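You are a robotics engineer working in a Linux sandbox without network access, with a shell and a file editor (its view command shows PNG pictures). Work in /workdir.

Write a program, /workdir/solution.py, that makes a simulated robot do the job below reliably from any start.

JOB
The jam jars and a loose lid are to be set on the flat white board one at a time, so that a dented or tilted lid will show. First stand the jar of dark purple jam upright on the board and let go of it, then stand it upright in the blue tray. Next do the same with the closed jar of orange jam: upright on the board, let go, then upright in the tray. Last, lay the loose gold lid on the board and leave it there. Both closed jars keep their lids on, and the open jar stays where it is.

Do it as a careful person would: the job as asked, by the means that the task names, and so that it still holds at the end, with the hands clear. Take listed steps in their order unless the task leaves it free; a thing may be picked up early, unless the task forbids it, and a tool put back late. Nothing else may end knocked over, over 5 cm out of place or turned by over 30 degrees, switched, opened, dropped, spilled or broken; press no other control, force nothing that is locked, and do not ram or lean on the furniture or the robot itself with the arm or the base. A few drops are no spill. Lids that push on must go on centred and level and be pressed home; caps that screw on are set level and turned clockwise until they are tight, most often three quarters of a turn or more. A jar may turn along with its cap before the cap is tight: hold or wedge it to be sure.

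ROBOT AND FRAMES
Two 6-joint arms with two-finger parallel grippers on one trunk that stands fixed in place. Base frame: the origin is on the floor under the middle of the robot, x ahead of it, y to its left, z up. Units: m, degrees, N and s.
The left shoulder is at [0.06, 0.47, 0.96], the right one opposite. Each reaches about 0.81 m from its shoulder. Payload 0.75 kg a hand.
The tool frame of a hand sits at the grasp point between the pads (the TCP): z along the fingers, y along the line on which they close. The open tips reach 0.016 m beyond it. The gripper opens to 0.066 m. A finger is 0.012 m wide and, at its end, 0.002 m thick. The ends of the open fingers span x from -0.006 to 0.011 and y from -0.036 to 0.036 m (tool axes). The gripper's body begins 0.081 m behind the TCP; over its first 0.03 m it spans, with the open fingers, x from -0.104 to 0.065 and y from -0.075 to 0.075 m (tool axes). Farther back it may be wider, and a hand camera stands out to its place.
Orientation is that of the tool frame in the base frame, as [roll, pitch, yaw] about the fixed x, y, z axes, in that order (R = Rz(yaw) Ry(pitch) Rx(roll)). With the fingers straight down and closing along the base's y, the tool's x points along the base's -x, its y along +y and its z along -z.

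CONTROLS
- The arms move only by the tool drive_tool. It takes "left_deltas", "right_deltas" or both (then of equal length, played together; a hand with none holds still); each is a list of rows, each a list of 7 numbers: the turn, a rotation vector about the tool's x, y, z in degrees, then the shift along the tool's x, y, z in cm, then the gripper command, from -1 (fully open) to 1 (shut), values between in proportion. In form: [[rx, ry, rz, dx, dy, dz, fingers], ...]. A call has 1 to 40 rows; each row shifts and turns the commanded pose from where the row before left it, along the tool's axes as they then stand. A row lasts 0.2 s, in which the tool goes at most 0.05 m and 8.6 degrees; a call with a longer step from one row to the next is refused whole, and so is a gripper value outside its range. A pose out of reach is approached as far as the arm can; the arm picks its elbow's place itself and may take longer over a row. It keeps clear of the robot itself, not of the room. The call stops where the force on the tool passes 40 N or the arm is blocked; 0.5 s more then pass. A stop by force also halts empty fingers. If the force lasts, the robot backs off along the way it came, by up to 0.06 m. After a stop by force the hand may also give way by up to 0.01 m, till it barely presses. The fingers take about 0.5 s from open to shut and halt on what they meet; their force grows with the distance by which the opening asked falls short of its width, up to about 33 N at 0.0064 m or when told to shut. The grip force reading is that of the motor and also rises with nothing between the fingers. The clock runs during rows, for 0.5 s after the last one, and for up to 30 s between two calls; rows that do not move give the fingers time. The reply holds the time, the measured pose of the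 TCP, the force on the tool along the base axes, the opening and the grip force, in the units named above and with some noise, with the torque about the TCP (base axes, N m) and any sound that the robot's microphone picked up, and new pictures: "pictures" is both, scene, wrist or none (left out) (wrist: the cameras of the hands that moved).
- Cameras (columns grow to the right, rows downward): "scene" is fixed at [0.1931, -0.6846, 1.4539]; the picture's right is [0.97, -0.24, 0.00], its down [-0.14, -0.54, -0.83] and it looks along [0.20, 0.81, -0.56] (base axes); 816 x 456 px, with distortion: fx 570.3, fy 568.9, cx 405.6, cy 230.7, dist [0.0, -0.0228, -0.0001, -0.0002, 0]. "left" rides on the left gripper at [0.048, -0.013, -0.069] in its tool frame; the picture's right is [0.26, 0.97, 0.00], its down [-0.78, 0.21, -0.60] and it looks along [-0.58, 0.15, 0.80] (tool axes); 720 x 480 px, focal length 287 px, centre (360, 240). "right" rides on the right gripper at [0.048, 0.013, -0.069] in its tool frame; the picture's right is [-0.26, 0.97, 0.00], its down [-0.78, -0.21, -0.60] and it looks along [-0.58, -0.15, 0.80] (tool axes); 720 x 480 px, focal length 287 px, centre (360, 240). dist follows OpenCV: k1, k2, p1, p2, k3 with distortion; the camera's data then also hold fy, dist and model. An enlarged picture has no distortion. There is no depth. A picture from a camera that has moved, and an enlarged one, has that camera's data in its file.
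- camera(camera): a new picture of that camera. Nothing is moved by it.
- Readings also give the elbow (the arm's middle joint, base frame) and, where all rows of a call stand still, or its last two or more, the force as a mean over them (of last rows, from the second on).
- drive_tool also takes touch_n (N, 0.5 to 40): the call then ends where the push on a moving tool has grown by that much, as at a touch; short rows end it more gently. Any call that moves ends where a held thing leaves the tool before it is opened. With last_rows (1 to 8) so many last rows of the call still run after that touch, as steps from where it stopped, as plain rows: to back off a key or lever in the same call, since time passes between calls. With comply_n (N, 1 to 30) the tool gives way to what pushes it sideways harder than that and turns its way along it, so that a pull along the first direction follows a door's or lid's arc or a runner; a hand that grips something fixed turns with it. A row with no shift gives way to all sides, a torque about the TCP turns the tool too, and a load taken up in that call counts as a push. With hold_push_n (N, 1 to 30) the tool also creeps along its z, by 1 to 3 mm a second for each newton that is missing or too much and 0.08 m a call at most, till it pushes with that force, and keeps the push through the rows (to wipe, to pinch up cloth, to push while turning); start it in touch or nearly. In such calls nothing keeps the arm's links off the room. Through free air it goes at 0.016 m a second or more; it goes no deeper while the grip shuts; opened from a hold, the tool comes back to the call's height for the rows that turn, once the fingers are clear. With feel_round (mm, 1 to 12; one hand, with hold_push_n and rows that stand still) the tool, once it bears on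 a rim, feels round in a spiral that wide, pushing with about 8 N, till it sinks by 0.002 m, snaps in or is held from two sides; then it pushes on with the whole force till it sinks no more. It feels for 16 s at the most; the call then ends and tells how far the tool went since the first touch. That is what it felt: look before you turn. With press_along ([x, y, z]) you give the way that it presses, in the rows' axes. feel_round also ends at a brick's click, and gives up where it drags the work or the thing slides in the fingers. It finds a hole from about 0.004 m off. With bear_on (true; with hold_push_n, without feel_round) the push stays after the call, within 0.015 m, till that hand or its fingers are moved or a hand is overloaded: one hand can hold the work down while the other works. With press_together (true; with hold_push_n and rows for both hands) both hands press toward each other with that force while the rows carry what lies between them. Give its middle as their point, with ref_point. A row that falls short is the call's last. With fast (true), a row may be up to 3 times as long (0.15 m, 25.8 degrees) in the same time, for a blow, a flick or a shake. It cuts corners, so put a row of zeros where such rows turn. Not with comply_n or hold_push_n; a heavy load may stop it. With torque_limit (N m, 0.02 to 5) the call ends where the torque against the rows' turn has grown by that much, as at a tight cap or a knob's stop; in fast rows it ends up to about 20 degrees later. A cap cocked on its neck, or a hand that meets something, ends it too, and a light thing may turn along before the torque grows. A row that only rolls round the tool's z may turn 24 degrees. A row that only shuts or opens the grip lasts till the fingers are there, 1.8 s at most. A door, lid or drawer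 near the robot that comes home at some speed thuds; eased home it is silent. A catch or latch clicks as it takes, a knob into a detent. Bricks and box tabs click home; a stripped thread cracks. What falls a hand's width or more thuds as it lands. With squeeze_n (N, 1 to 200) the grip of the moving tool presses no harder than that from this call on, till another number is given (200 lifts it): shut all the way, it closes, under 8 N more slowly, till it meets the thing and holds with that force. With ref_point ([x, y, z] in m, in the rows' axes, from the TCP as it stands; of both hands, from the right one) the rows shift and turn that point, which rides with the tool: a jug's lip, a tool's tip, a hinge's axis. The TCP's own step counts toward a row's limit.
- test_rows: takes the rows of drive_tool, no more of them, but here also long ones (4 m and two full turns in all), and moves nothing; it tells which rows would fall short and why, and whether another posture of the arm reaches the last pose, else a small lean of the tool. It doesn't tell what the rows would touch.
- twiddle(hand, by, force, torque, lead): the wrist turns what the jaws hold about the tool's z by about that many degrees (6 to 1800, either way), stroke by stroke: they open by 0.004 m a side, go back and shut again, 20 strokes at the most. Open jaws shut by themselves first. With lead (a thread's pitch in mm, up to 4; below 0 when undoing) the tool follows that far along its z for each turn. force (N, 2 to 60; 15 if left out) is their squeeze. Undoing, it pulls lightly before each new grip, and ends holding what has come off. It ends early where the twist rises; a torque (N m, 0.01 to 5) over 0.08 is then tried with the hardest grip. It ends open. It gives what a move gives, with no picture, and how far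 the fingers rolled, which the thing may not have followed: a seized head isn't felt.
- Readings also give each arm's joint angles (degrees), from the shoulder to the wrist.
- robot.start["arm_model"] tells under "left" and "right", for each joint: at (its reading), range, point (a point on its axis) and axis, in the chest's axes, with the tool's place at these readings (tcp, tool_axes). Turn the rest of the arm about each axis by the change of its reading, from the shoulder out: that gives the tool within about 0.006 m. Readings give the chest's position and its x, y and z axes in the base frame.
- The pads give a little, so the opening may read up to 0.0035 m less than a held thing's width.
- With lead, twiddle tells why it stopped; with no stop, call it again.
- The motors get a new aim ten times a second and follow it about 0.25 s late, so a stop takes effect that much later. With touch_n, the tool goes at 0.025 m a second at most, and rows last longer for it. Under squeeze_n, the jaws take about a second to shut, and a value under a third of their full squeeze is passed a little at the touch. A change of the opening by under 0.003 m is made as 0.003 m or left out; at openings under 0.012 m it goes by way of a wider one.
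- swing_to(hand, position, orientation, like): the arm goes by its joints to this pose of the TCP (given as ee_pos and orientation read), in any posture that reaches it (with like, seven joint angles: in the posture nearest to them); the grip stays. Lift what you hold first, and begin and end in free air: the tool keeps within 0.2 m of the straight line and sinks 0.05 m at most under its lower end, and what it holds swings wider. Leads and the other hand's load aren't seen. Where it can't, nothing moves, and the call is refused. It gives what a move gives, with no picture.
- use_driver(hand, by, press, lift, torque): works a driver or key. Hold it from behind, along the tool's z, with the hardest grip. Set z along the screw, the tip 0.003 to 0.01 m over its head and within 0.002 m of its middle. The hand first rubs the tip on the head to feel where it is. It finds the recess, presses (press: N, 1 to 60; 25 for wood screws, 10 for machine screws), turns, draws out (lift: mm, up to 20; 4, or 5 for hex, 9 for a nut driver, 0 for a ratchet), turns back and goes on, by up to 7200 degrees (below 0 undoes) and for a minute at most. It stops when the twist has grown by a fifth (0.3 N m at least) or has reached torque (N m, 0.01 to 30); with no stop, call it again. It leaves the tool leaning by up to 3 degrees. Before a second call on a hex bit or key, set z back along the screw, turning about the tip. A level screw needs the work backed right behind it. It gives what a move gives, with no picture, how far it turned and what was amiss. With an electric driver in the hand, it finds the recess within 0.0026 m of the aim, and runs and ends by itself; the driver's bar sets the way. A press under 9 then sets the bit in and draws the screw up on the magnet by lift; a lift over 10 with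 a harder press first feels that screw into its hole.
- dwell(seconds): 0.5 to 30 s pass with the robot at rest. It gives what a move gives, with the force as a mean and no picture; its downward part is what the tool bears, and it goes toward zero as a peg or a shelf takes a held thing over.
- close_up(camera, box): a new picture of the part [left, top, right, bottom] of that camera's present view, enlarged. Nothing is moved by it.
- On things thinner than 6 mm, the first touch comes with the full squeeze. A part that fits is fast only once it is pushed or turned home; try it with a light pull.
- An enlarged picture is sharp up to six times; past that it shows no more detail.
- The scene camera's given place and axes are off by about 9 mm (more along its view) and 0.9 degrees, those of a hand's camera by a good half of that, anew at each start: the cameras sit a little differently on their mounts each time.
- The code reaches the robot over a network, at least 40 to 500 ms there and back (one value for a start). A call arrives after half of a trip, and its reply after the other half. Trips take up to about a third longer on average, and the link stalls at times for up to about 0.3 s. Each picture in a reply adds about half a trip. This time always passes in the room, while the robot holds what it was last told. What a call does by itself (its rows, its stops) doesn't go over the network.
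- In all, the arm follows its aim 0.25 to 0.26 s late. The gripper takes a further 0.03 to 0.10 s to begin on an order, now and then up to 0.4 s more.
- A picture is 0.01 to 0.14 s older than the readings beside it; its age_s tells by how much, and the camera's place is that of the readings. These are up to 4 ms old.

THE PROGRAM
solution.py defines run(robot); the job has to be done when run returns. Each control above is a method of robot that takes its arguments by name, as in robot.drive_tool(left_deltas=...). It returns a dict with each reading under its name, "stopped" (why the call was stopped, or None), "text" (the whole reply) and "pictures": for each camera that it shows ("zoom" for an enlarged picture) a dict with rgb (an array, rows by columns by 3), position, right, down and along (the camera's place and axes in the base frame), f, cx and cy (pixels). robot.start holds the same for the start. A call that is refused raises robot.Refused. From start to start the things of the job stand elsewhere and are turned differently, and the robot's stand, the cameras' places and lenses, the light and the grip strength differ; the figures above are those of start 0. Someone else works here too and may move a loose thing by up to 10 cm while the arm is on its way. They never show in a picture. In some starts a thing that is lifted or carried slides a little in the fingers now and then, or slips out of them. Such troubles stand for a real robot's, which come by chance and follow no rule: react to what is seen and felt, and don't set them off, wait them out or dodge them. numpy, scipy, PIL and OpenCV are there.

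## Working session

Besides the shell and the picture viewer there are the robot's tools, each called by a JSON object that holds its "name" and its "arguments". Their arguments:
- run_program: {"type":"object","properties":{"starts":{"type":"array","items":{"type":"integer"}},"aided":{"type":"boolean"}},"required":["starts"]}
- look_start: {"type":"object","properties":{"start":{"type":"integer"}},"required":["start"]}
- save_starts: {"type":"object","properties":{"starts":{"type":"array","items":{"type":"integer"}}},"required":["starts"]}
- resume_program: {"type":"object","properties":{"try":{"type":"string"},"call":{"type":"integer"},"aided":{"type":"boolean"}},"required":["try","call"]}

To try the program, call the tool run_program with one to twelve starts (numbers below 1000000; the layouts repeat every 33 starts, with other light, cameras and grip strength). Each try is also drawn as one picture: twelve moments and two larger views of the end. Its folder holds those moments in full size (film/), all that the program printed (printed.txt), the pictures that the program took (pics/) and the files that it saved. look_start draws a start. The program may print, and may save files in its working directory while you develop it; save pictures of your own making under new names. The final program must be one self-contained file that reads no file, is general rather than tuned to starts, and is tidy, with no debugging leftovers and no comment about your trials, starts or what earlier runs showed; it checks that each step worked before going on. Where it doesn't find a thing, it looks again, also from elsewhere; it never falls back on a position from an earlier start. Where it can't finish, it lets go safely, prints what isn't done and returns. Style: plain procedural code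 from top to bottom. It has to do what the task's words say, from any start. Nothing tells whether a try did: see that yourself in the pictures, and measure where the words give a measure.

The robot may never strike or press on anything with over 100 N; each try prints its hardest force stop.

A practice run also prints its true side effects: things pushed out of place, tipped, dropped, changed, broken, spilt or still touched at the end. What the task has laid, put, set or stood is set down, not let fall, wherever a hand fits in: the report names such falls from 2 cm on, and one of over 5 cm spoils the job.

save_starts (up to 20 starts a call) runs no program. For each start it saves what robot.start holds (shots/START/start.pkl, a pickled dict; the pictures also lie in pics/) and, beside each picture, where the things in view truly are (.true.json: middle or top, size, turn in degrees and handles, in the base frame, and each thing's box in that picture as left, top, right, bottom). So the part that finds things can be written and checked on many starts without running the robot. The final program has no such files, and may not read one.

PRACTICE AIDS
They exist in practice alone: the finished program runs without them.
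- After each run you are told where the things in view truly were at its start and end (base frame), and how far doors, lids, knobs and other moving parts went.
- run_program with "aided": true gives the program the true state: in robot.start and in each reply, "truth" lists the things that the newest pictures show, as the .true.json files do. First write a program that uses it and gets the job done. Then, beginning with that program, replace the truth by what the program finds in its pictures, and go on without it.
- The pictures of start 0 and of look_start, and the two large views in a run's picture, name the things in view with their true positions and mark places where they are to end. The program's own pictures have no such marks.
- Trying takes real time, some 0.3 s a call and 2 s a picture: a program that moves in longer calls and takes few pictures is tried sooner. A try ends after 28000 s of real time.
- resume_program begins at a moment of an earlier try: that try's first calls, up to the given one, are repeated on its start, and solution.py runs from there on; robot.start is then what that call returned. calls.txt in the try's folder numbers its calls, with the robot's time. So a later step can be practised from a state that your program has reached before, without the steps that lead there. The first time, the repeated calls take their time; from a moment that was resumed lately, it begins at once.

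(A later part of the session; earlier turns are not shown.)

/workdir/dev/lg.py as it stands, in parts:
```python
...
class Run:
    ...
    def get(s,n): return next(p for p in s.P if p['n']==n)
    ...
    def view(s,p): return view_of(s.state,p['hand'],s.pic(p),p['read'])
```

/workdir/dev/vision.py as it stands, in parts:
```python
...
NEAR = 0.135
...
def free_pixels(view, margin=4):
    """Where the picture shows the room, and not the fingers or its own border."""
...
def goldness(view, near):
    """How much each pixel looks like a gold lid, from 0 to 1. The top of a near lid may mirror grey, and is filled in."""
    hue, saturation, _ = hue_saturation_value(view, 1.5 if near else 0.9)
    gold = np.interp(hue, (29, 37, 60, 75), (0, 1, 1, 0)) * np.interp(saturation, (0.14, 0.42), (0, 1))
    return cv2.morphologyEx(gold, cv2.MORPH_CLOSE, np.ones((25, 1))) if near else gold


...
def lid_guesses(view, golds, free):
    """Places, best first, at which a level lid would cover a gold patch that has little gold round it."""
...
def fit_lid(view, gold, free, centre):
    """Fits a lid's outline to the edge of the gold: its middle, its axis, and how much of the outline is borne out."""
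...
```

```bash
cd /workdir && sed -n 1,420p dev/act.py
```

```text
HANDS = ("left", "right")
OTHER = {"left": "right", "right": "left"}
SIDE = {"left": 1, "right": -1}
SHOULDER = {"left": np.array([0.06, 0.47, 0.96]), "right": np.array([0.06, -0.47, 0.96])}
HAND_LENGTH, EASY_STRETCH, MOST_STRETCH = 0.2, 0.555, 0.592
TRAVEL_Z = 1.04
TRAY_FLOOR = 0.004
HEIGHT = {"purple": JAR_LID_Z, "orange": JAR_LID_Z, "loose": 0.0075}
ERROR_SPREAD = np.r_[np.radians([1.0, 1.0, 0.0, 1.0, 2.2, 2.2, 2.2]), 0.002, 0.002, 0.003, np.radians([0.6, 0.6, 0.6])]
SLACK = np.radians([0.12, 0.9, 0.0, 0.45, 0.1, 0.22, 0.05])
JARS = ("purple", "orange", "open")


class Trouble(Exception):
    """A step did not work out."""


def error_map(state, hand, reading):
    """How an arm's errors (its joints' offsets, a shift and a twist) displace and turn the hand in a posture."""
    model = state["arms"][hand]
    points, axes = np.vstack([model["point"], model["tcp"]]), np.array(model["axis"], float)
    for k, angle in enumerate(np.radians(np.subtract(reading[hand + "_joint angles"], model["at"]))):
        swing = turn(axes[k] * angle)
        points[k + 1:] = (points[k + 1:] - points[k]) @ swing.T + points[k]
        axes[k + 1:] = axes[k + 1:] @ swing.T
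    joints = np.c_[np.cross(axes, points[-1] - points[:-1]), axes].T
    return np.c_[joints, np.eye(6, 3), np.r_[np.zeros((3, 3)), tool_pose(reading, hand)[1]]]


def hand_pose(state, hand):
    tcp, tool = tool_pose(state["reading"], hand)
    error = error_map(state, hand, state["reading"]) @ state["errors"][hand]
    return tcp + error[:3], turn(error[3:]) @ tool


def hand_axes(heading, tilt):
    """Fingers leaning from straight down by tilt toward a heading (radians), and closing across it."""
    return turn(UP * heading) @ turn([0, -tilt, 0]) @ np.diag([-1.0, 1.0, -1.0])


def bearing(hand, point):
    return np.arctan2(point[1] - SHOULDER[hand][1], point[0] - SHOULDER[hand][0])


def level(heading):
    return np.array([np.cos(heading), np.sin(heading), 0.0])


def stretch(hand, tcp, axes):
    return np.linalg.norm(tcp - HAND_LENGTH * axes[:, 2] - SHOULDER[hand])


def drive(state, hand, rows, **options):
    rows = [[float(value) for value in row] + [state["grip"][hand]] for row in rows]
    reply = state["robot"].drive_tool(**{hand + "_deltas": rows}, **options)
    state["reading"] = {**state["reading"], **reply}
    return reply["stopped"]


def step_toward(state, hand, tcp, axes, pace):
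    """One soft call toward a pose. A joint that has to turn back is first led across the slack of its friction."""
    now, tool = hand_pose(state, hand)
    wish = np.r_[tcp - now, Rotation.from_matrix(axes @ tool.T).as_rotvec()]
    jacobian = error_map(state, hand, state["reading"])[:, :7]
    needed = np.linalg.lstsq(jacobian, wish, rcond=0.01)[0]
    lean = np.where(np.abs(needed) > 0.001, np.sign(needed), state["lean"][hand])
    wish += jacobian @ (SLACK * (lean - state["lean"][hand]))
    tool = tool_pose(state["reading"], hand)[1]
    way, swing = wish[:3], tool.T @ wish[3:]
    count = min(38, int(max(np.linalg.norm(way) / pace, np.linalg.norm(swing) / np.radians(7))) + 1)
    shares = np.r_[0.5, np.ones(count - 1), 0.5] / count if count > 1 else np.ones(1)
    rows = []
    for share in shares:
        rows.append([*np.degrees(swing * share), *(100 * share * tool.T @ way)])
        tool = tool @ turn(swing * share)
    before = state["reading"][hand + "_joint angles"]
    stopped = drive(state, hand, rows)
    turned = np.subtract(state["reading"][hand + "_joint angles"], before)
    stuck = (np.abs(turned) < 0.15) & (np.abs(needed) > 0.003)
    state["lean"][hand] = np.where(stuck, 0.5 * lean, np.where(np.abs(turned) < 0.35, lean, np.sign(turned))) * (not stopped)
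    return stopped


def move(state, hand, tcp, axes, within=0.004, pace=0.04, calls=4):
    """Goes to a pose and corrects for the lag of the soft joints."""
    for _ in range(calls):
        stopped = step_toward(state, hand, tcp, axes, pace)
        if stopped:
            raise Trouble(f"the {hand} hand was stopped: {stopped}")
        now, tool = hand_pose(state, hand)
        if np.linalg.norm(now - tcp) < within and Rotation.from_matrix(tool.T @ axes).magnitude() < 0.025:
            return
    if np.linalg.norm(now - tcp) > 0.025:
        raise Trouble(f"the {hand} hand did not get where it should")


def travel(state, hand, tcp, axes, within=0.01):
    """Takes an empty hand to a pose by way of the free air above the jars."""
    now, tool = hand_pose(state, hand)
    if np.linalg.norm(now - tcp) < within and Rotation.from_matrix(tool.T @ axes).magnitude() < 0.04:
        return
    if now[2] < TRAVEL_Z - 0.02:
        move(state, hand, in_reach(hand, np.r_[now[:2], TRAVEL_Z], tool), tool, within=0.02)
    if tcp[2] < TRAVEL_Z - 0.02:
        move(state, hand, in_reach(hand, np.r_[tcp[:2], TRAVEL_Z], axes), axes, within=0.02)
    move(state, hand, tcp, axes, within)


def in_reach(hand, tcp, axes):
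    """The pose's place, drawn in toward the shoulder where the arm would be too straight."""
    for _ in range(60):
        if stretch(hand, tcp, axes) <= MOST_STRETCH - 0.01:
            break
        tcp = tcp - 0.005 * level(bearing(hand, tcp))
    return tcp


def set_grip(state, hand, grip, squeeze=200):
    state["grip"][hand] = grip
    drive(state, hand, np.zeros((2, 6)), squeeze_n=squeeze)


def view_of(state, hand, picture, reading):
    """A hand camera's picture, with its pose corrected by what is known of that hand's errors."""
    view = make_view(picture, reading, hand, state["mount"][hand])
    mapping = error_map(state, hand, reading)
    error = mapping @ state["errors"][hand]
    tcp, twist = view["tcp"] + error[:3], turn(error[3:])
    return dict(view, tcp=tcp, tool=twist @ view["tool"], axes=view["axes"] @ twist.T, error_map=mapping,
                position=tcp + twist @ (view["position"] - view["tcp"]))


def photograph(state, hand):
    drive(state, hand, np.zeros((1, 6)))
    return state["robot"].camera(camera=hand)["pictures"][hand], state["reading"]


def look(state, hand):
    return view_of(state, hand, *photograph(state, hand))


def lookout(hand, point, variant=0):
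    """A pose on the hand's own side, clear of the other hand's work, from which a point shows above the fingers."""
    aside, height, closer = ((0, 1.16, 0), (0.10, 1.13, 0.02), (-0.10, 1.18, 0), (0, 1.08, 0.05), (0.16, 1.2, -0.04))[variant]
    heading = bearing(hand, point)
    distance = np.clip(np.linalg.norm(point[:2] - SHOULDER[hand][:2]) - 0.27, 0.27, 0.38) + closer
    tcp = np.r_[SHOULDER[hand][:2], height] + distance * level(heading) + aside * level(heading + SIDE[hand] * np.pi / 2)
    way = np.r_[point[:2], COUNTER_Z + 0.03] - tcp
    tilt = np.arctan2(np.linalg.norm(way[:2]) + 0.07, 0.02 - way[2]) - np.radians(11)
    return tcp, hand_axes(np.arctan2(way[1], way[0]), max(tilt, 0.0))


def overview(hand, variant=0):
    x, y, heading, tilt = ((0.27, 0.18, 0, 0), (0.27, 0.30, -10, 10), (0.30, 0.10, 15, 10), (0.24, 0.24, -35, 0))[variant]
    return np.array([x, y * SIDE[hand], 1.19]), hand_axes(np.radians(heading * SIDE[hand]), np.radians(tilt))


def close_look(hand, point):
    """A pose just above the jars' height from which a point shows at short range."""
    heading = bearing(hand, point)
    for tilt in np.radians(np.arange(10, 46, 5)):
        axes = hand_axes(heading, tilt)
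        tcp = np.r_[point[:2], 1.01] - level(heading) * ((1.065 - point[2]) * np.tan(tilt + 0.3) - 0.065)
        if stretch(hand, tcp, axes) < EASY_STRETCH:
            break
    return in_reach(hand, tcp, axes), axes


def sightings(view):
    """The things that a view shows well: for each, its lid's middle and axis, or its four corners."""
    seen = {}
    for lid in find_lids(view):
        sight = lid["centre"] - view["position"]
        if lid["kind"] and lid["seen"] > 0.8 and sight[2] < -0.35 * np.linalg.norm(sight):
            seen[lid["kind"]] = dict(lid, points=lid["centre"][None])
    for name, found in (("board", find_board(view, 0.01)), ("tray", find_tray(view, 0.01))):
        if found and found["whole"]:
            seen[name] = found
    return seen


def model_points(name, pose):
    size = {"board": BOARD_SIZE, "tray": TRAY_SIZE}.get(name)
    return placed(np.array([UP * HEIGHT[name]]) if size is None else rectangle(size, size[2]), pose)


def pose_from(points):
    side = points[0] - points[1 % len(points)]
    return np.r_[points.mean(0)[:2], np.arctan2(side[1], side[0])]


def adjust(records):
    """Finds the arms' errors and the things' poses with which all sightings agree."""
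    names = sorted({name for _, _, seen in records for name in seen})
    poses = []
    for name in names:
        guesses = np.array([pose_from(seen[name]["points"]) for _, _, seen in records if name in seen])
        poses.append(guesses[np.linalg.norm(guesses[:, :2] - np.median(guesses[:, :2], 0), axis=1).argmin()])

    def unpack(x):
        return dict(zip(HANDS, x[:26].reshape(2, 13) * ERROR_SPREAD)), dict(zip(names, poses + x[26:].reshape(-1, 3) * 0.1))

    def misfit(x):
        errors, places = unpack(x)
        parts = []
        for hand, view, seen in records:
            error = view["error_map"] @ errors[hand]
            twist = turn(error[3:])
            for name, found in seen.items():
                pose = places[name]
                expected = (model_points(name, pose) - view["tcp"] - error[:3]) @ twist + view["tcp"] - view["position"]
                if np.cos(pose_from(found["points"])[2] - pose[2]) < 0:
                    expected = np.roll(expected, 2, axis=0)
                sight = found["points"] - view["position"]
                ranges, wanted = (np.linalg.norm(v, axis=1, keepdims=True) for v in (sight, expected))
                noise = np.hypot(0.008, 0.0015 / ranges) * np.sqrt(len(sight))
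                parts += [(sight / ranges - expected / wanted) / noise, (ranges / wanted - 1) / 0.03 / np.sqrt(len(sight))]
                if "axis" in found and ranges < 0.2:
                    parts.append((twist @ found["axis"])[:2] / 0.025)
        misfits = np.concatenate([part.ravel() for part in parts])
        return np.r_[x, np.sign(misfits) * softness * np.sqrt(np.log1p((misfits / softness) ** 2))]

    x = np.zeros(26 + 3 * len(names))
    for softness in (6, 2):
        x = least_squares(misfit, x, max_nfev=15).x
    return unpack(x)


def survey(state):
    """Looks over the counter with both hands; calibrates their cameras and finds where everything stands."""
    robot, shots, records = state["robot"], [], []

    def shoot(hand, pose):
        travel(state, hand, *pose)
        shots.append((hand, *photograph(state, hand)))

    def study():
        for hand, picture, reading in shots[len(records):]:
            view = view_of(state, hand, picture, reading)
            records.append((hand, view, sightings(view)))

    def count(name, hand=None):
        return sum(name in seen for by, _, seen in records if hand in (None, by))

    def guess(name):
        return np.median([seen[name]["points"].mean(0) for _, _, seen in records if name in seen], axis=0)

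    for hand in HANDS:
        pictures = [(robot.start["pictures"][hand], robot.start)]
        for variant in range(4):
            shoot(hand, overview(hand, variant))
            pictures.append(shots[-1][1:])
            mount, share = calibrate_mount([make_view(*picture, hand, np.zeros(3)) for picture in pictures])
            if share > 0.85 and variant > 0:
                break
        else:
            raise Trouble(f"the {hand} camera does not show its fingertips")
        state["mount"][hand] = mount
    study()
    for variant in (2, 3):
        for hand in HANDS:
            if not all(count(name) for name in ("board", *HEIGHT)):
                shoot(hand, overview(hand, variant))
                study()
                travel(state, hand, *overview(hand, 1))
    for name in ("tray", "board"):
        for hand in HANDS:
            for variant in range(5):
                place = guess(name) if count(name) else np.array([0.6 if name == "tray" else 0.4, 0.05, COUNTER_Z])
                shoot(hand, lookout(hand, place, variant))
                study()
                if name in records[-1][2]:
                    break
        if not count(name):
            raise Trouble(f"the {name} was not found")
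    for hand in HANDS:
        jars = [guess(name) for name in ("purple", "orange") if count(name)]
        for place in [guess("board")] + sorted(jars, key=lambda jar: np.linalg.norm(jar - SHOULDER[hand]))[:1]:
            shoot(hand, close_look(hand, place))
        travel(state, hand, *overview(hand, 1))
    study()
    state["errors"], poses = adjust(records)
    for name, pose in poses.items():
        state["things"][name] = model_points(name, pose)[0] if name in HEIGHT else pose
    closed = [state["things"][name] for name in ("purple", "orange") if name in poses]
    places = [find_open_jar(view_of(state, *shot), closed) for shot in shots]
    places = [place for place in places if place is not None]
    if places:
        state["things"]["open"] = np.median(places, axis=0)


def support_height(state, place):
    """How high above the counter the surface at a place is."""
    if inside(state["things"]["board"], BOARD_SIZE, place) > 0:
        return BOARD_SIZE[2]
    return TRAY_FLOOR if inside(state["things"]["tray"], TRAY_SIZE, place) > 0 else 0.0


def inside(pose, size, points):
    """How far points lie inside a rectangle, seen from above (below 0: outside)."""
    local = np.abs((np.asarray(points)[..., :2] - pose[:2]) @ turn(UP * pose[2])[:2, :2]) - size[:2] / 2
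    return -np.linalg.norm(np.maximum(local, 0), axis=-1) - np.minimum(local.max(-1), 0)


def note_lids(state, view, but=None):
    """Brings the places of the lids up to date from a view; gives the names of those seen."""
    names = []
    for lid in find_lids(view):
        name, sight = lid["kind"], lid["centre"] - view["position"]
        if name in (None, but) or lid["seen"] < 0.7 or sight[2] > -0.3 * np.linalg.norm(sight):
            continue
        z = COUNTER_Z + support_height(state, lid["centre"]) + HEIGHT[name]
        if abs(lid["centre"][2] - z) > 0.012 + 0.05 * np.linalg.norm(sight):
            continue
        centre = view["position"] + sight * (z - view["position"][2]) / sight[2]
        if in_work_area(centre):
            names.append(name)
            if name not in state["things"] or np.linalg.norm(centre - state["things"][name]) > 0.015:
                state["things"][name] = centre
    return names


def search(state, name):
    """Looks for a lid where it was last seen, then from other places."""
    last = state["things"].get(name)
    hands = sorted(HANDS, key=lambda hand: 0 if last is None else np.linalg.norm(last - SHOULDER[hand]))
    looks = [] if last is None else [(hand, lookout(hand, last, variant)) for variant in (0, 3, 1) for hand in hands]
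    for hand, pose in looks + [(hand, overview(hand, variant)) for variant in range(4) for hand in hands]:
        travel(state, OTHER[hand], *overview(OTHER[hand], 1))
        travel(state, hand, *pose)
        if name in note_lids(state, look(state, hand)):
            return
    raise Trouble(f"the {name} lid was not found")


def goal_in_view(state, view, goal):
    """Checks the board or the tray against a view and notes a new pose if it was moved; False if it does not show."""
    pose = state["things"][goal]
    if goal == "board":
        found = fit_board(view, *shade_and_cover(view), np.r_[pose, 0, 0, 0], 0.004) or find_board(view, 0.004)
    else:
        blue = colour_masks(view)["blue"] > 0
        wide, narrow = (filled(view, placed(TRAY_SHAPE * [scale, scale, 1], pose)) for scale in (1.1, 0.9))
        bare = view["colour"].min(2) > 0.6
        if blue[narrow].mean() > 0.4 and blue[~wide].sum() < 0.03 * blue.sum() and bare[narrow].mean() < 0.1:
            return True
        found = find_tray(view, 0.004)
    if not found or not found["whole"]:
        return False
    size = BOARD_SIZE if goal == "board" else TRAY_SIZE
    sight = found["points"] - view["position"]
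    seen = pose_from(view["position"] + sight * (COUNTER_Z + size[2] - view["position"][2]) / sight[:, 2:])
    if np.linalg.norm(seen[:2] - pose[:2]) > 0.008 or abs(np.sin(seen[2] - pose[2])) > 0.1:
        state["things"][goal] = seen
    return True


def watch_goal(state, hand, goal, but=None):
    """Has the idle hand look at the board or the tray, from other places too if need be."""
    for variant in range(5):
        travel(state, hand, *lookout(hand, state["things"][goal], variant), within=0.02)
        view = look(state, hand)
        if goal_in_view(state, view, goal):
            note_lids(state, view, but)
            return True
    return False


def gripper_points():
    points = []
    for back in np.arange(0, 0.097, 0.012):
        for x in (max(-0.001 - 0.36 * back, -0.03), min(0.009 + 0.19 * back, 0.025)):
            points += [[x, side * y, 0.016 - back] for side in (-1, 1) for y in (0.033, min(0.036 + 0.5 * back, 0.075))]
    points += [[x, y, z] for x in np.linspace(-0.104, 0.065, 8) for y in np.linspace(-0.075, 0.075, 7) for z in (-0.081, -0.111)]
    points += [[x, y, -0.06] for x in (0.04, 0.06) for y in (-0.025, 0, 0.025)]
    points += [[x, y, z] for x in (-0.05, 0.05) for y in (-0.05, 0, 0.05) for z in (-0.15, -0.19, -0.23)]
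    return np.array(points)


GRIPPER = gripper_points()


def clearance(state, name, tcp, axes):
    """The least gap between the gripper and the things round it, apart from the one that it handles."""
    points = tcp + GRIPPER @ axes.T
    height = points[:, 2] - COUNTER_Z
    gaps = [height[GRIPPER[:, 2] < -0.05].min() - BOARD_SIZE[2],
            np.maximum(-inside(state["things"]["tray"], TRAY_SIZE, points), height - TRAY_SIZE[2]).min()]
    for jar in JARS:
        if jar != name and jar in state["things"]:
            offset = points - state["things"][jar]
            gaps.append(np.maximum(np.linalg.norm(offset[:, :2], axis=1) - JAR_RADIUS, offset[:, 2] - 0.007).min())
    return min(gaps)


def grip_point(name, tilt):
    """Where in the tool's frame a lid's middle is to be: the tips end just under a jar's lid, or just over the counter."""
    depth = 0.005 if name == "loose" else 0.013
    ahead = 0.003 if name == "loose" else 0.0
    return FINGER_TIP[1] * [1, 0, 1] + hand_axes(0, tilt).T @ [ahead, 0, depth]


def approach_stages(name):
    """Distance back and up from the grasp for each stop on the way in."""
    return ((0.04, 0.07), (0.02, 0.022), (0.008, 0.007), (0, 0)) if name == "loose" else ((0.07, 0.06), (0.03, 0.016), (0.013, 0.005), (0, 0))


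def stance(state, hand, name, centre, tilt, rise):
    """The cheapest heading for holding a lid at a place, and its cost; the hand also has to get in and out there."""
    best = (np.inf, None)
    for swerve in np.radians([0, 12, -12, 25, -25, 40, -40]):
        heading = bearing(hand, centre) + swerve
        axes = hand_axes(heading, tilt)
        tcp = centre - axes @ grip_point(name, tilt)
        reach = max(stretch(hand, tcp, axes), stretch(hand, tcp + UP * rise, axes))
        cost = 3 * abs(swerve) + (max(reach - EASY_STRETCH, 0) / 0.02) ** 2
        if reach > MOST_STRETCH or cost > best[0]:
            continue
```

```bash
cd /workdir && sed -n 420,680p dev/act.py; cat dev/harness.py
```

```text
            continue
        gap = min(clearance(state, name, tcp - back * level(heading) + up * UP, axes) for back, up in approach_stages(name))
        cost += (max(0.025 - gap, 0) / 0.01) ** 2
        if gap > 0.004 and cost < best[0]:
            best = (cost, heading)
    return best


def tray_spots(state, name):
    """Places for a jar in the tray. The first jar gets the farther of two that lie well apart and are easy to reach."""
    room = TRAY_SIZE[:2] / 2 - JAR_RADIUS - 0.024
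    grid = np.array([[x, y, 0] for x in np.linspace(-1, 1, 5) for y in np.linspace(-1, 1, 7)]) * [*room, 0]
    spots = placed(grid, state["things"]["tray"])[:, :2]
    distance = np.min([np.linalg.norm(spots - SHOULDER[hand][:2], axis=1) for hand in HANDS], axis=0)
    cost = (np.maximum(distance - 0.62, 0) / 0.04) ** 2 + 0.5 * np.max(np.abs(grid[:, :2]) / room, axis=1) ** 2
    there = [state["things"][jar][:2] for jar in JARS if jar != name and jar in state["things"]
             and inside(state["things"]["tray"], TRAY_SIZE, state["things"][jar]) > 0]
    apart = np.linalg.norm(spots[:, None] - (np.array(there) if there else spots), axis=2)
    crowding = np.where(apart < 0.092, np.inf, (np.maximum(0.125 - apart, 0) / 0.015) ** 2)
    if there:
        cost = cost + crowding.sum(1)
    else:
        way = np.linalg.norm(spots - state["things"]["board"][:2], axis=1)
        cost = cost + np.min(cost + crowding + 20 * np.maximum(way - way[:, None], 0), axis=1)
    return [(cost[k], spots[k]) for k in np.argsort(cost)[:6] if np.isfinite(cost[k])]


def goal_centres(state, name, goal):
    """Where the lid's middle may be once the thing stands on its goal, each with a cost."""
    if goal == "board":
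        return [(0.0, np.r_[state["things"]["board"][:2], COUNTER_Z + BOARD_SIZE[2] + HEIGHT[name]])]
    return [(cost, np.r_[spot, COUNTER_Z + TRAY_FLOOR + HEIGHT[name]]) for cost, spot in tray_spots(state, name)]


def plan_transfer(state, name, goal):
    """Chooses the hand and the tilt with which a thing can be both taken and set down."""
    best, centres = (np.inf, None), goal_centres(state, name, goal)
    for hand in HANDS:
        for tilt in np.radians(np.arange(20, 61, 5)):
            cost, heading = stance(state, hand, name, state["things"][name], tilt, 0.04)
            cost += ((np.degrees(tilt) - 28) / 12) ** 2
            if cost < best[0]:
                cost += min((extra + stance(state, hand, name, centre, tilt, 0.05)[0] for extra, centre in centres), default=np.inf)
                if cost < best[0]:
                    best = (cost, {"hand": hand, "tilt": tilt, "heading": heading})
    if best[1] is None:
        raise Trouble(f"no hand can take the {name} lid to the {goal}")
    return best[1]


def nearest_lid(view, place, within):
    lids = [lid for lid in find_lids(view) if np.linalg.norm(lid["centre"] - place) < within]
    return min(lids, key=lambda lid: np.linalg.norm(lid["centre"] - place), default=None)


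def back_away(state, hand, back=0.05, up=0.05):
    """Draws the open fingers off a lid the way they came."""
    tcp, axes = hand_pose(state, hand)
    behind = np.cross(UP, axes[:, 1])
    move(state, hand, tcp + 0.02 * behind + 0.02 * UP, axes, within=0.012, pace=0.01)
    move(state, hand, tcp + back * behind + up * UP, axes, within=0.012, pace=0.02)


def grasp(state, name, plan):
    """Closes in on a lid by the hand's own camera and shuts the fingers on it."""
    hand, axes = plan["hand"], hand_axes(plan["heading"], plan["tilt"])
    ahead, planned = level(plan["heading"]), state["things"][name]
    centre, stages = planned, approach_stages(name)
    for number, (back, up) in enumerate(stages):
        offset = up * UP - back * ahead - axes @ grip_point(name, plan["tilt"])
        across, along = ((0.012, 0.015), (0.0012, 0.004), (0.001, 0.003), (0.0015, 0.002))[number]
        for _ in range(6):
            if number == 0:
                travel(state, hand, centre + offset, axes)
            else:
                move(state, hand, centre + offset, axes, within=0.002, pace=0.012, calls=2)
            view = look(state, hand)
            lid = nearest_lid(view, centre, 0.03 if number == 0 else 0.015)
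            if lid is None or lid["kind"] not in (name, None) or np.linalg.norm(lid["centre"] - planned) > 0.035:
                raise Trouble(f"the {name} lid is not where it was")
            centre = lid["centre"]
            error = turn(-UP * plan["heading"]) @ (centre + offset - view["tcp"])
            if abs(error[1]) < across and abs(error[2]) < along and abs(error[0]) < 1.5 * along:
                break
        else:
            if abs(error[1]) > across + 0.001 or np.linalg.norm(error) > 2.5 * along:
                raise Trouble(f"the {hand} hand did not line up with the {name} lid")
    state["things"][name] = centre
    state["errors"][hand][9] += planned[2] - centre[2]
    centre[2] = planned[2]
    set_grip(state, hand, 1, 15 if name == "loose" else 200)
    if not holding(state, hand):
        raise Trouble(f"the fingers missed the {name} lid")


def holding(state, hand):
    return state["grip"][hand] > 0 and 0.052 < state["reading"][hand + "_finger_gap"] < 0.064


def lid_in_hand(state, hand, name, tilt):
    """Where the held lid's middle is in the tool's frame."""
    view = look(state, hand)
    lid = nearest_lid(view, view["tcp"] + view["tool"] @ grip_point(name, tilt), 0.025)
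    if not holding(state, hand):
        raise Trouble(f"the {name} lid slipped out of the fingers")
    return grip_point(name, tilt) if lid is None else (view["tool"].T @ (lid["centre"] - view["tcp"])) * [1, 0, 1]


def route(state, name, plan, start, end, end_heading):
    """Stops (place, heading) and the height for carrying a thing low, clear of the other things."""
    things, hand, tilt = state["things"], plan["hand"], plan["tilt"]
    across = np.cross(UP, end - start) / (np.linalg.norm((end - start)[:2]) + 1e-6)
    swerves = plan["heading"] - bearing(hand, start), end_heading - bearing(hand, end)
    best = (np.inf, None, None)
    for bulge in (0, 0.03, -0.03, 0.06, -0.06, 0.1, -0.1, 0.14, -0.14):
        shares = np.linspace(0, 1, 25)
        places = start + shares[:, None] * (end - start) + (bulge * np.sin(np.pi * shares))[:, None] * across
        headings = [bearing(hand, place) + swerve for place, swerve in zip(places, np.interp(shares, (0, 1), swerves))]
        if places[:, 0].min() < min(start[0], end[0]) - 0.01:
            continue
        over = [size[2] for goal, size in (("board", BOARD_SIZE), ("tray", TRAY_SIZE))
                if inside(things[goal], size, places).max() > -JAR_RADIUS - 0.015]
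        beside = min((np.linalg.norm(places[:, :2] - things[jar][:2], axis=1).min()
                      for jar in JARS if jar != name and jar in things), default=1) - 2 * JAR_RADIUS
        for height in (max(over, default=0) + 0.014, 0.07, 0.135):
            places[:, 2] = COUNTER_Z + height + HEIGHT[name]
            poses = [(place - hand_axes(heading, tilt) @ grip_point(name, tilt), hand_axes(heading, tilt))
                     for place, heading in zip(places[::2], headings[::2])]
            gap = min(1 if height > 0.13 else beside, *(clearance(state, name, *pose) for pose in poses))
            cost = 40 * height + 10 * abs(bulge) + (max(0.03 - gap, 0) / 0.012) ** 2
            if gap > 0.006 and cost < best[0] and max(stretch(hand, *pose) for pose in poses) < MOST_STRETCH + 0.004:
                best = (cost, places.copy(), headings)
    if best[1] is None:
        raise Trouble(f"there is no free way for the {name} lid")
    count = int(np.linalg.norm(np.diff(best[1], axis=0), axis=1).sum() / 0.04) + 1
    return [(best[1][k], best[2][k]) for k in np.linspace(0, 24, count + 1).round().astype(int)]


def carry(state, name, goal, plan):
    """Lifts the held thing and takes it over its goal, which the other hand checks on the way; gives the end pose."""
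    hand, tilt = plan["hand"], plan["tilt"]
    held = grip_point(name, tilt)
    for _ in range(4):
        pose = state["things"][goal]
        options = [(extra, centre, *stance(state, hand, name, centre, tilt, 0.05)) for extra, centre in goal_centres(state, name, goal)]
        _, end, cost, end_heading = min(options, key=lambda option: option[0] + option[2], default=(0, 0, np.inf, 0))
        if not np.isfinite(cost):
            raise Trouble(f"the {goal} cannot be reached with this grip")
        stops = route(state, name, plan, state["things"][name], end, end_heading)
        checked = False
        for number, (place, heading) in enumerate(stops):
            axes = hand_axes(heading, tilt)
            move(state, hand, place - axes @ held, axes, within=0.005, pace=0.015)
            state["things"][name], plan["heading"] = place, heading
            seen = lid_in_hand(state, hand, name, tilt)
            if np.linalg.norm(seen - held) > 0.003:
                move(state, hand, place - axes @ seen, axes, within=0.004, pace=0.015)
            held = seen
            if not checked and np.linalg.norm((place - end)[:2]) < 0.13:
                checked = watch_goal(state, OTHER[hand], goal, name)
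                if state["things"][goal] is not pose:
                    break
        else:
            return end - axes @ held, axes
    raise Trouble(f"the {goal} keeps moving")


def lower(state, hand, tcp, axes):
    """Lowers the held thing in small steps until it is borne; tcp is where the hand should then be."""
    stalls, sinking = 0, False
    for _ in range(40):
        before, tool = hand_pose(state, hand)
        gap, aside = before[2] - tcp[2], (tcp - before)[:2]
        step = np.r_[aside * (0.8 if gap > 0.003 else 0.0), -np.clip(gap / 2, 0.003, 0.006)]
        if gap > 0.002 and np.linalg.norm(aside) > max(0.002, gap / 2):
            step[2] = -0.001
        stopped = drive(state, hand, [[0, 0, 0, *(50 * tool_pose(state["reading"], hand)[1].T @ step)]] * 2)
        sunk = before[2] - hand_pose(state, hand)[0][2]
        sinking = sinking or sunk > 0.002
        stalls = stalls - step[2] - sunk if sunk < -0.45 * step[2] else 0
        if stopped or not holding(state, hand) or stalls > (0.005 if sinking and gap < 0.003 else 0.012 if sinking else 0.03):
            return


def let_go(state, hand):
    set_grip(state, hand, -1)
    back_away(state, hand)


def stands_on(state, hand, name, goal):
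    """Checks by the hand that let go of it that a thing stands upright and well inside its goal."""
    view = look(state, hand)
    lid = nearest_lid(view, state["things"][name], 0.04)
    if lid is None:
        return False
    floor, size, margin = (BOARD_SIZE[2], BOARD_SIZE, 0.03) if goal == "board" else (TRAY_FLOOR, TRAY_SIZE, JAR_RADIUS)
    state["things"][name] = np.r_[lid["centre"][:2], COUNTER_Z + floor + HEIGHT[name]]
    return (abs(lid["centre"][2] - COUNTER_Z - floor - HEIGHT[name]) < 0.009 and lid["axis"][2] > np.cos(0.14)
            and inside(state["things"][goal], size, lid["centre"]) > margin)


def recover(state, name):
    """After a mishap: sets down what is still held, opens the fingers and gets the hands clear."""
    for hand in HANDS:
        if holding(state, hand):
            tcp, axes = hand_pose(state, hand)
            lower(state, hand, np.r_[tcp[:2], COUNTER_Z + support_height(state, tcp) + HEIGHT[name]], axes)
        if state["grip"][hand] > 0:
            set_grip(state, hand, -1)
        if hand_pose(state, hand)[0][2] < TRAVEL_Z - 0.05:
            back_away(state, hand)


def transfer(state, name, goal):
    """Stands a thing on its goal and lets go of it; tries again when a step fails."""
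    for attempt in range(7):
        try:
            if attempt or name not in state["things"]:
                search(state, name)
            plan = plan_transfer(state, name, goal)
            hand = plan["hand"]
            watch_goal(state, OTHER[hand], goal)
            plan = plan_transfer(state, name, goal)
            if plan["hand"] != hand:
                hand = plan["hand"]
                watch_goal(state, OTHER[hand], goal)
            grasp(state, name, plan)
            tcp, axes = carry(state, name, goal, plan)
            lower(state, hand, tcp, axes)
            state["things"][name] = hand_pose(state, hand)[0] + axes @ grip_point(name, plan["tilt"])
            let_go(state, hand)
            if stands_on(state, hand, name, goal):
                return
            raise Trouble(f"the {name} lid is not where it belongs")
        except (Trouble, state["robot"].Refused) as trouble:
            print(f"Trying again: {trouble}")
            recover(state, name)
    raise Trouble(f"the {name} lid could not be brought to the {goal}")


def run(robot):
    state = {"robot": robot, "reading": robot.start, "things": {}, "grip": dict.fromkeys(HANDS, -1),
             "arms": robot.start["arm_model"], "mount": dict.fromkeys(HANDS, np.zeros(3)), "errors": dict.fromkeys(HANDS, np.zeros(13)),
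             "lean": dict.fromkeys(HANDS, np.zeros(7))}
    steps = [("purple", "board"), ("purple", "tray"), ("orange", "board"), ("orange", "tray"), ("loose", "board")]
    try:
        survey(state)
        while steps:
            transfer(state, *steps[0])
            steps.pop(0)
        print("Done.")
    except (Trouble, robot.Refused) as trouble:
        print(f"Stopped: {trouble}. Not done: {steps}")
    for hand in HANDS:
        travel(state, hand, *overview(hand, 1))


# ---- development harness ----
import pickle as _pk, time as _tm, traceback as _tb
_T=[];_L=[];_G={'t':0,'truth':None}
def _f(x):
    if isinstance(x,np.ndarray): return str(np.round(x,4).tolist()) if x.size<13 and x.ndim==1 else f'<{x.shape}>'
    if isinstance(x,(float,np.floating)): return f'{x:.4f}'
    if isinstance(x,dict): return '<view>' if 'colour' in x else '' if 'robot' in x else '{'+', '.join(f'{k}:{_f(v)}' for k,v in x.items() if k not in('points','good','shown'))+'}'
    if isinstance(x,(list,tuple)): return '('+', '.join(_f(v) for v in x[:12])+')'
    return str(x)
def _say(s): _T.append(f"{_G['t']:.1f} {s}")
def _truth():
    T=_G['truth']
    return ' ; '.join(f"{t['name'][:3]} {t['centre']} t{t.get('tilt')}" for t in T if t['name'][:3] in('blu','apr','lid','mel','har')) if T else ''
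def _wrap(n,pre=False):
    g=globals();fn=g[n]
    def w(*a,**k):
        if pre: _say(f'>> {n} {_f(a)}')
        try: r=fn(*a,**k)
        except Exception as e: _say(f'!! {n} {e!r}'); raise
        _say(f"   {n} {_f(a) if not pre and n not in('adjust',) else ''} -> {_f(r)}")
        if n in('survey','grasp','carry','lower','stands_on','recover','search'):
            _say('   things '+_f(a[0]['things'])); _say('   TRUTH '+_truth())
        if n=='survey': _say('   calib '+str({h:(a[0]['errors'][h]*([57.3]*7+[1e3]*3+[57.3]*3)).round(1).tolist() for h in HANDS})); _G['errors0']={h:a[0]['errors'][h].copy() for h in HANDS}; _G['nsurvey']=len([e for e in _L if e[0]=='pic'])
        if a and isinstance(a[0],dict) and 'robot' in a[0]: _G['state']=a[0]
        return r
    g[n]=w
for _n in('transfer','survey','grasp','carry','lower','recover','search','watch_goal'): _wrap(_n,True)
for _n in('plan_transfer','nearest_lid','lid_in_hand','stands_on','goal_in_view','calibrate_mount','note_lids'): _wrap(_n)
class _R:
    def __init__(s,r): s.r=r; s.start=r.start; s.Refused=r.Refused; s.n=0
    def __getattr__(s,n):
        def c(**k):
            r=getattr(s.r,n)(**k); s.n+=1
            _G['t']=r.get('time_s',_G['t']); _G['truth']=r.get('truth',_G['truth'])
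            if n=='drive_tool':
                h='left' if 'left_deltas' in k else 'right'; rows=np.array(k[h+'_deltas']); _G['read']={a:b for a,b in r.items() if a not in('pictures','text')}
                d=tool_pose(r,h)[1]@rows[:,3:6].sum(0)*10
                snd=[l for l in r['text'].split('\n') if 'sound' in l or 'hear' in l]
                _say(f"      #{s.n} {h[0]} cmd {np.round(d,1).tolist()} g{rows[-1,6]:.0f} at {r[h+'_ee_pos']} F {r[h+'_force']} q {[round(r[h+'_joint angles'][j]) for j in(1,3,4,5)]} gap {r[h+'_finger_gap']} {r[h+'_grasp_force']} {r['stopped'] or ''} {snd or ''}")
                _L.append(('move',h,s.n,_G['read'],rows))
            if n=='camera':
                _say(f"      #{s.n} camera {k['camera']}"); st=_G.get('state')
                _L.append(('pic',k['camera'],s.n,{a:b for a,b in r['pictures'][k['camera']].items() if a!='rgb'},_G.get('read'),r.get('truth')))
            return r
        return c
_run=run
def run(robot):
    t0=_tm.process_time()
    try: _run(_R(robot))
    except Exception: _say(_tb.format_exc()); print(_tb.format_exc()[-600:])
    st=_G.get('state') or {}
    _say(f'cpu {_tm.process_time()-t0:.0f}')
    open('trace.txt','w').write('\n'.join(_T)+'\n')
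    _pk.dump(dict(log=_L,errors0=_G.get('errors0'),nsurvey=_G.get('nsurvey'),state={k:v for k,v in st.items() if k not in('robot','reading')},truth=robot.start.get('truth')),open('log.pkl','wb'))
```

```bash
cd /workdir && cat dev/lg.py dev/evalnear.py dev/sm.sh dev/evalv.py dev/replay.py dev/lag.py; cat /tmp/a.py; ls runs
```

```text
import sys; sys.path.insert(0,'/workdir/dev')
from ov import *
from PIL import Image
import os
def load_code():
    g={}
    exec(compile(open('/workdir/dev/vision.py').read()+open('/workdir/dev/act.py').read(),'code','exec'),g)
    return g
C=load_code(); globals().update({k:v for k,v in C.items() if not k.startswith('__')})
class Run:
    def __init__(s,d):
        s.d=d if d.startswith('/') else '/workdir/runs/'+d
        D=pickle.load(open(s.d+'/log.pkl','rb')); s.log=D['log']; s.state=D['state']; s.T0=D['truth']; s.ns=D.get('nsurvey',8); s.start=int(d.split('start')[1])
        s.state.setdefault('arms',None); s.state['arms']=s.state['arms'] or pickle.load(open(f'/workdir/shots/{s.start}/start.pkl','rb'))['arm_model']; s.state['errors']=D.get('errors0') or dict.fromkeys(HANDS,np.zeros(13))
        fs=sorted((f for f in glob.glob(s.d+'/pics/*.png') if not os.path.basename(f).startswith('000')),key=lambda f:int(os.path.basename(f).split('_')[0]))
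        P=[e for e in s.log if e[0]=='pic']
        assert len(P)==len(fs),(len(P),len(fs))
        s.P=[dict(n=e[2],hand=e[1],cam=e[3],read=e[4],truth=e[5],file=f) for e,f in zip(P,fs)]
    def pic(s,p): return dict(p['cam'],rgb=np.array(Image.open(p['file']).convert('RGB')))
    def get(s,n): return next(p for p in s.P if p['n']==n)
    def raw(s,p): return view_of(dict(s.state,errors=dict.fromkeys(HANDS,np.zeros(13))),p['hand'],s.pic(p),p['read'])
    def view(s,p): return view_of(s.state,p['hand'],s.pic(p),p['read'])
import sys; sys.path.insert(0,'/workdir/dev')
from lg import *
np.set_printoptions(linewidth=220,suppress=True)
bad=[];H=[];E=[]
for run in sys.argv[1:]:
    R=Run(run); prev=None
    for p in R.P[R.ns:]:
        h=p['hand']; v=R.view(p); T=[np.array(t['centre']) for t in p['truth'] if t['name']=='lid']
        t=min(T,key=lambda c:np.linalg.norm(c-v['tcp']),default=None)
        if t is None or np.linalg.norm(t-v['tcp'])>0.12: continue
        l=nearest_lid(v,t,0.035); held=v['gap']<0.064; flag=l is None
        if l is not None:
            loc=v['tool'].T@(l['centre']-v['tcp'])*1000; e=(l['centre']-t)*1000
            if held:
                if prev is not None: H.append(np.r_[loc-prev,loc[1]]); flag=np.abs(H[-1]).max()>1.6
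                prev=loc
            else: prev=None
            E.append(np.r_[e,l['axis'][:2]*57.3,l['fit']]); flag=flag or np.abs(e).max()>9 or l['fit']<0.8
        if flag:
            print(run,p['n'],held,None if l is None else (loc.round(1),e.round(1),round(l['fit'],2),l['kind']))
            im=R.pic(p)['rgb'].copy(); cv2.putText(im,f"{run[-2:]} {p['n']}",(190,100),0,0.7,(0,255,0),2)
            if l: cv2.polylines(im,[np.int32(cv2.convexHull(project(v,LID_SHAPE@turn(np.cross(UP,l['axis'])).T+l['centre']).astype(np.float32)))],True,(0,255,0),1)
            bad.append(im[70:350,170:550])
print(len(H),'held diff/y',np.mean(H,0).round(2),np.std(H,0).round(2)); print(len(E),'err',np.mean(E,0).round(2),np.std(E,0).round(2))
if bad: mont(bad[:12],4,'/workdir/m.png')
#!/bin/bash
# short trace: sm.sh RUN t0 t1
awk -v a=${2:-0} -v b=${3:-9999} '$1>=a && $1<=b' /workdir/runs/$1/trace.txt | grep -v 'camera\|things {\|note_lids\|cmd \[0.0, 0.0, 0.0\] g-\?1 .*XXX' | sed 's/stopped in row.*/STOP/; s/<view>, //; s/  */ /g; s/<(3, 3)>//; s/, /,/g' | cut -c1-${W:-230}
import sys,time; sys.path.insert(0,'dev')
from truepose import *
def dataset():
    for s in range(20):
        d=pickle.load(open(f'shots/{s}/start.pkl','rb')); P=list(pics('003',[s]))
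        for h in('left','right'):
            P.append(dict(hand=h,tag='start',pic=d['pictures'][h],read=d,T=start_truth(s),start=s))
        for h in('left','right'):
            vs=[make_view(r['pic'],r['read'],h,np.zeros(3)) for r in P if r['hand']==h and r['tag'] in('park','s1','start')]
            m,q=calibrate_mount(vs)
            if q<0.8: print('mount',s,h,q)
            for r in P:
                if r['hand']==h: yield r,make_view(r['pic'],r['read'],h,m)
def vis(v,X):
    u=project(v,X); f=free_pixels(v); ok=(u[:,0]>0)&(u[:,0]<719)&(u[:,1]>0)&(u[:,1]<479); u=u[ok].astype(int)
    return f[u[:,1],u[:,0]].sum()/len(X)
def dense(X): return np.concatenate([a+(b-a)*np.linspace(0,1,10)[:,None] for a,b in zip(X,np.roll(X,-1,0))])
if __name__=='__main__':
  what=sys.argv[1]; bad=[]; errs=[]; tt=0;n=0
  for r,v in dataset():
    T=r['T']; name=f"{r['start']}{r['hand'][0]} {r['tag']}"; t0=time.time(); n+=1
    if what in('b','t'):
        t=[t for t in T if t['name'][:3]==('mel' if what=='b' else 'har')]
        if not t: continue
        t=t[0]; pose=[*t['centre'][:2],np.radians(t['yaw'])]; SZ=BOARD_SIZE if what=='b' else TRAY_SIZE
        vs=vis(v,dense(placed(rectangle(SZ,SZ[2]),pose))); f=(find_board if what=='b' else find_tray)(v,0.01)
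        im=r['pic']['rgb'].copy(); cv2.putText(im,name,(10,470),0,1,(0,255,0),2)
        if f:
            e=np.linalg.norm(f['pose'][:2]-pose[:2]); a=abs(np.degrees(np.arcsin(np.sin(f['pose'][2]-pose[2])))); errs.append((e,a,f['whole'],f.get('score',0),f['shown'][1] if 'shown' in f else 0))
            cv2.polylines(im,[np.int32(project(v,f['points']))],True,(0,255,0),1)
            if e>(0.04 if what=='b' else 0.05) or a>7: print('WRONG',name,round(e,3),round(a),round(vs,2),f['whole'],f.get('good'),f.get('shown')); bad.append(im)
        elif vs>0.8: print('miss',name,round(vs,2)); bad.append(im)
    else:
        L=find_lids(v); im=r['pic']['rgb'].copy(); cv2.putText(im,name,(10,470),0,1,(0,255,0),2); fl=False
        TL=[t for t in T if t['name']=='lid']; kind=lambda t:'loose' if t['centre'][2]<.9 else 'purple' if any(j['name'][:4]=='blue' and np.hypot(*np.subtract(j['centre'],t['centre'])[:2])<.01 for j in T) else 'orange'
        for l in L:
            cv2.polylines(im,[np.int32(cv2.convexHull(project(v,LID_SHAPE+l['centre']).astype(np.float32)))],True,(0,255,0),1)
            t=min(TL,key=lambda t:np.linalg.norm(l['centre']-t['centre'])); e=np.linalg.norm(l['centre']-t['centre']); d=np.linalg.norm(v['position']-t['centre'])
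            errs.append((e,(np.linalg.norm(v['position']-l['centre'])/d-1)*100,d<0.2))
            if e>0.015+0.08*d or l['kind']!=kind(t): print('WRONG',name,round(e,3),round(d,2),l['kind'],kind(t),round(l['fit'],2),round(l['seen'],2)); fl=True
        for t in TL:
            d=np.linalg.norm(v['position']-t['centre'])
            if vis(v,LID_SHAPE*1.3+t['centre'])>0.9 and d<0.55 and not any(np.linalg.norm(l['centre']-t['centre'])<0.06 for l in L): print('miss',name,kind(t),round(d,2)); fl=True
        if fl: bad.append(im)
    tt+=time.time()-t0
  E=np.array(errs); print('n',n,len(E),'time',round(tt/n,2),'median',np.median(E,0),'flag',np.median(E[E[:,2]>0],0), E[E[:,2]>0].std(0),np.percentile(E,[2,10,90,98],axis=0).round(3).T.tolist())
  if bad: mont(bad[:12],4,f'm_{what}.png',0.6)
import sys; sys.path.insert(0,'/workdir/dev')
from lg import *
class End(BaseException): pass
def replay(name):
    R=Run(name); src=open(R.d+'/solution.py').read(); src=src[:src.index('# ---- development')]
    g={}; exec(compile(src,'sol','exec'),g)
    st=pickle.load(open(f'/workdir/shots/{R.start}/start.pkl','rb'))
    for h in HANDS: st['pictures'][h]=dict(st['pictures'][h],rgb=np.array(Image.open(f'{R.d}/pics/000_{h}.png').convert('RGB')))
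    it=iter(R.log); out=[]
    class F:
        start=st
        class Refused(Exception): pass
        def drive_tool(s,**k):
            e=next(it); h='left' if 'left_deltas' in k else 'right'
            if e[0]!='move' or e[1]!=h: print('diverged',e[:3]); raise End
            out.append((h,e[2],np.array(k[h+'_deltas']),e[3])); return e[3]
        def camera(s,camera):
            e=next(it)
            if e[0]!='pic': print('diverged',e[:3]); raise End
            return {'pictures':{camera:R.pic(R.get(e[2]))}}
    try: g['run'](F())
    except End: pass
    pickle.dump(out,open(R.d+'/rows.pkl','wb'))
if __name__=='__main__': replay(sys.argv[1])
import sys; sys.path.insert(0,'/workdir/dev')
from lg import *
np.set_printoptions(linewidth=220,suppress=True)
JJ=[0,1,3,4,5,6]
def fk(model,q):
    P=np.vstack([model['point'],model['tcp']]); A=np.array(model['axis'],float); T=np.array(model['tool_axes']).T
    for k,a in enumerate(np.radians(np.subtract(q,model['at']))):
        S=turn(A[k]*a); P[k+1:]=(P[k+1:]-P[k])@S.T+P[k]; A[k+1:]=A[k+1:]@S.T; T=S@T
    return P[-1]+[0,0,.9602],T,np.c_[np.cross(A,P[-1]-P[:-1]),A].T
def lags(run):
    R=Run(run); st=pickle.load(open(f'/workdir/shots/{R.start}/start.pkl','rb')); rows=pickle.load(open(R.d+'/rows.pkl','rb')); out={}
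    for h in HANDS:
        m=st['arm_model'][h]; p,T=tool_pose(st,h); L=[]; q0=np.array(st[h+'_joint angles'])
        for hh,n,rw,rd in rows:
            if hh!=h: continue
            for r in rw: p=p+T@r[3:6]/100; T=T@turn(np.radians(r[:3]))
            if rd['stopped']: p,T=tool_pose(rd,h)
            q=np.array(rd[h+'_joint angles']); p0,T0,_=fk(m,q); pm,Tm=tool_pose(rd,h); c=q.copy()
            for it in range(8):
                pc,Tc,J=fk(m,c); e=np.r_[p-(pc+pm-p0),Rotation.from_matrix(T@(Tm@T0.T@Tc).T).as_rotvec()]
                c[JJ]+=np.degrees(np.linalg.solve(J[:,JJ].T@J[:,JJ]+1e-7*np.eye(6),J[:,JJ].T@e))
            L.append(np.r_[n,rd[h+'_finger_gap']<0.064,(c-q)[JJ],(q-q0)[JJ],q[JJ],rd[h+'_force'],np.linalg.norm(pm-p0)*1000,stretch(h,pm,Tm)]); q0=q
        out[h]=np.array(L)
    return out
if __name__=='__main__':
  for run in sys.argv[1:]:
    for h,L in lags(run).items():
        print(run,h,'fk err',L[:,23].max().round(1)); held=L[:,1]>0
        for j in range(6):
            dq=L[:,8+j]; print('  j',j,*[f"{nm} {np.percentile(L[m,2+j],[10,50,90]).round(1) if m.sum()>2 else ''}" for nm,m in(('+',(dq>0.45)&~held),('-',(dq<-0.45)&~held),('held+',(dq>0.45)&held),('held-',(dq<-0.45)&held))])
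import sys; sys.path.insert(0,'/workdir/dev')
from lg import *
import time
R=Run(sys.argv[1])
ns=[int(a) for a in sys.argv[2:]]
ims=[]
for n in ns:
    p=R.get(n); v=R.view(p); im=R.pic(p)['rgb'].copy()
    t=time.time(); L=find_lids(v); t=time.time()-t
    for l in L:
        cv2.polylines(im,[np.int32(cv2.convexHull(project(v,LID_SHAPE@turn(np.cross(UP,l['axis'])).T+l['centre']).astype(np.float32)))],True,(0,255,0),1)
    print(n,round(t,2),[(l['kind'],np.round(v['tool'].T@(l['centre']-v['tcp'])*1000,1).tolist(),np.round(l['axis'][:2],3).tolist(),round(l['fit'],2),round(l['seen'],2)) for l in L])
    ims.append(im)
mont(ims,2 if len(ims)<7 else 3,'/workdir/m.png',1 if len(ims)<5 else 0.7)
002_start0
003_start1
003_start2
003_start3
003_start4
003_start5
003_start7
004_start1
005_start0
005_start1
005_start2
006_start0
006_start2
006_start5
```

```bash
cd /workdir && cat > /tmp/b.py <<'EOF'
import sys; sys.path.insert(0,'/workdir/dev')
from lg import *
np.set_printoptions(linewidth=220,suppress=True,precision=3)
for run,n in (('005_start0',60),('005_start1',179),('005_start2',259),('005_start2',306)):
    R=Run(run); p=R.get(n); v=R.view(p)
    golds={near:goldness(v,near) for near in (False,True)}; free=free_pixels(v,3).astype(np.float32)
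    T=[np.array(t['centre']) for t in p['truth'] if t['name']=='lid']
    print(run,n,[round(float(np.linalg.norm(t-v['position'])),3) for t in T])
    for g in lid_guesses(v,golds,free):
        d=np.linalg.norm(g-v['position']); l=fit_lid(v,golds[d<NEAR],free,g)
        print('  ',g,round(d,3),l and (l['centre'],round(l['fit'],2),round(l['seen'],2)))
EOF
python3 /tmp/b.py
```

```text
005_start0 60 [0.604, 0.179, 0.54]
   [0.288 0.253 0.963] 0.13 (array([0.301, 0.248, 0.953]), np.float64(0.32), np.float64(0.32))
   [ 0.514 -0.178  0.929] 0.596 (array([ 0.493, -0.148,  0.937]), np.float64(1.0), np.float64(1.0))
005_start1 179 [0.221, 0.17, 0.486]
   [ 0.337 -0.132  0.956] 0.13 (array([ 0.363, -0.113,  0.942]), np.float64(0.6), np.float64(0.6))
   [0.658 0.148 0.934] 0.542 (array([0.63 , 0.122, 0.942]), np.float64(1.0), np.float64(1.0))
   [ 0.416 -0.222  0.828] 0.253 (array([ 0.398, -0.224,  0.843]), np.float64(1.0), np.float64(0.4))
005_start2 259 [0.314, 0.163, 0.329]
   [ 0.399 -0.06   0.959] 0.118 (array([ 0.395, -0.061,  0.959]), np.float64(0.4), np.float64(0.4))
   [ 0.406 -0.178  0.881] 0.253 (array([ 0.449, -0.253,  0.822]), np.float64(0.88), np.float64(0.88))
005_start2 306 [0.322, 0.166, 0.332]
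   [ 0.398 -0.064  0.957] 0.13 (array([ 0.391, -0.054,  0.967]), np.float64(0.51), np.float64(0.51))
```

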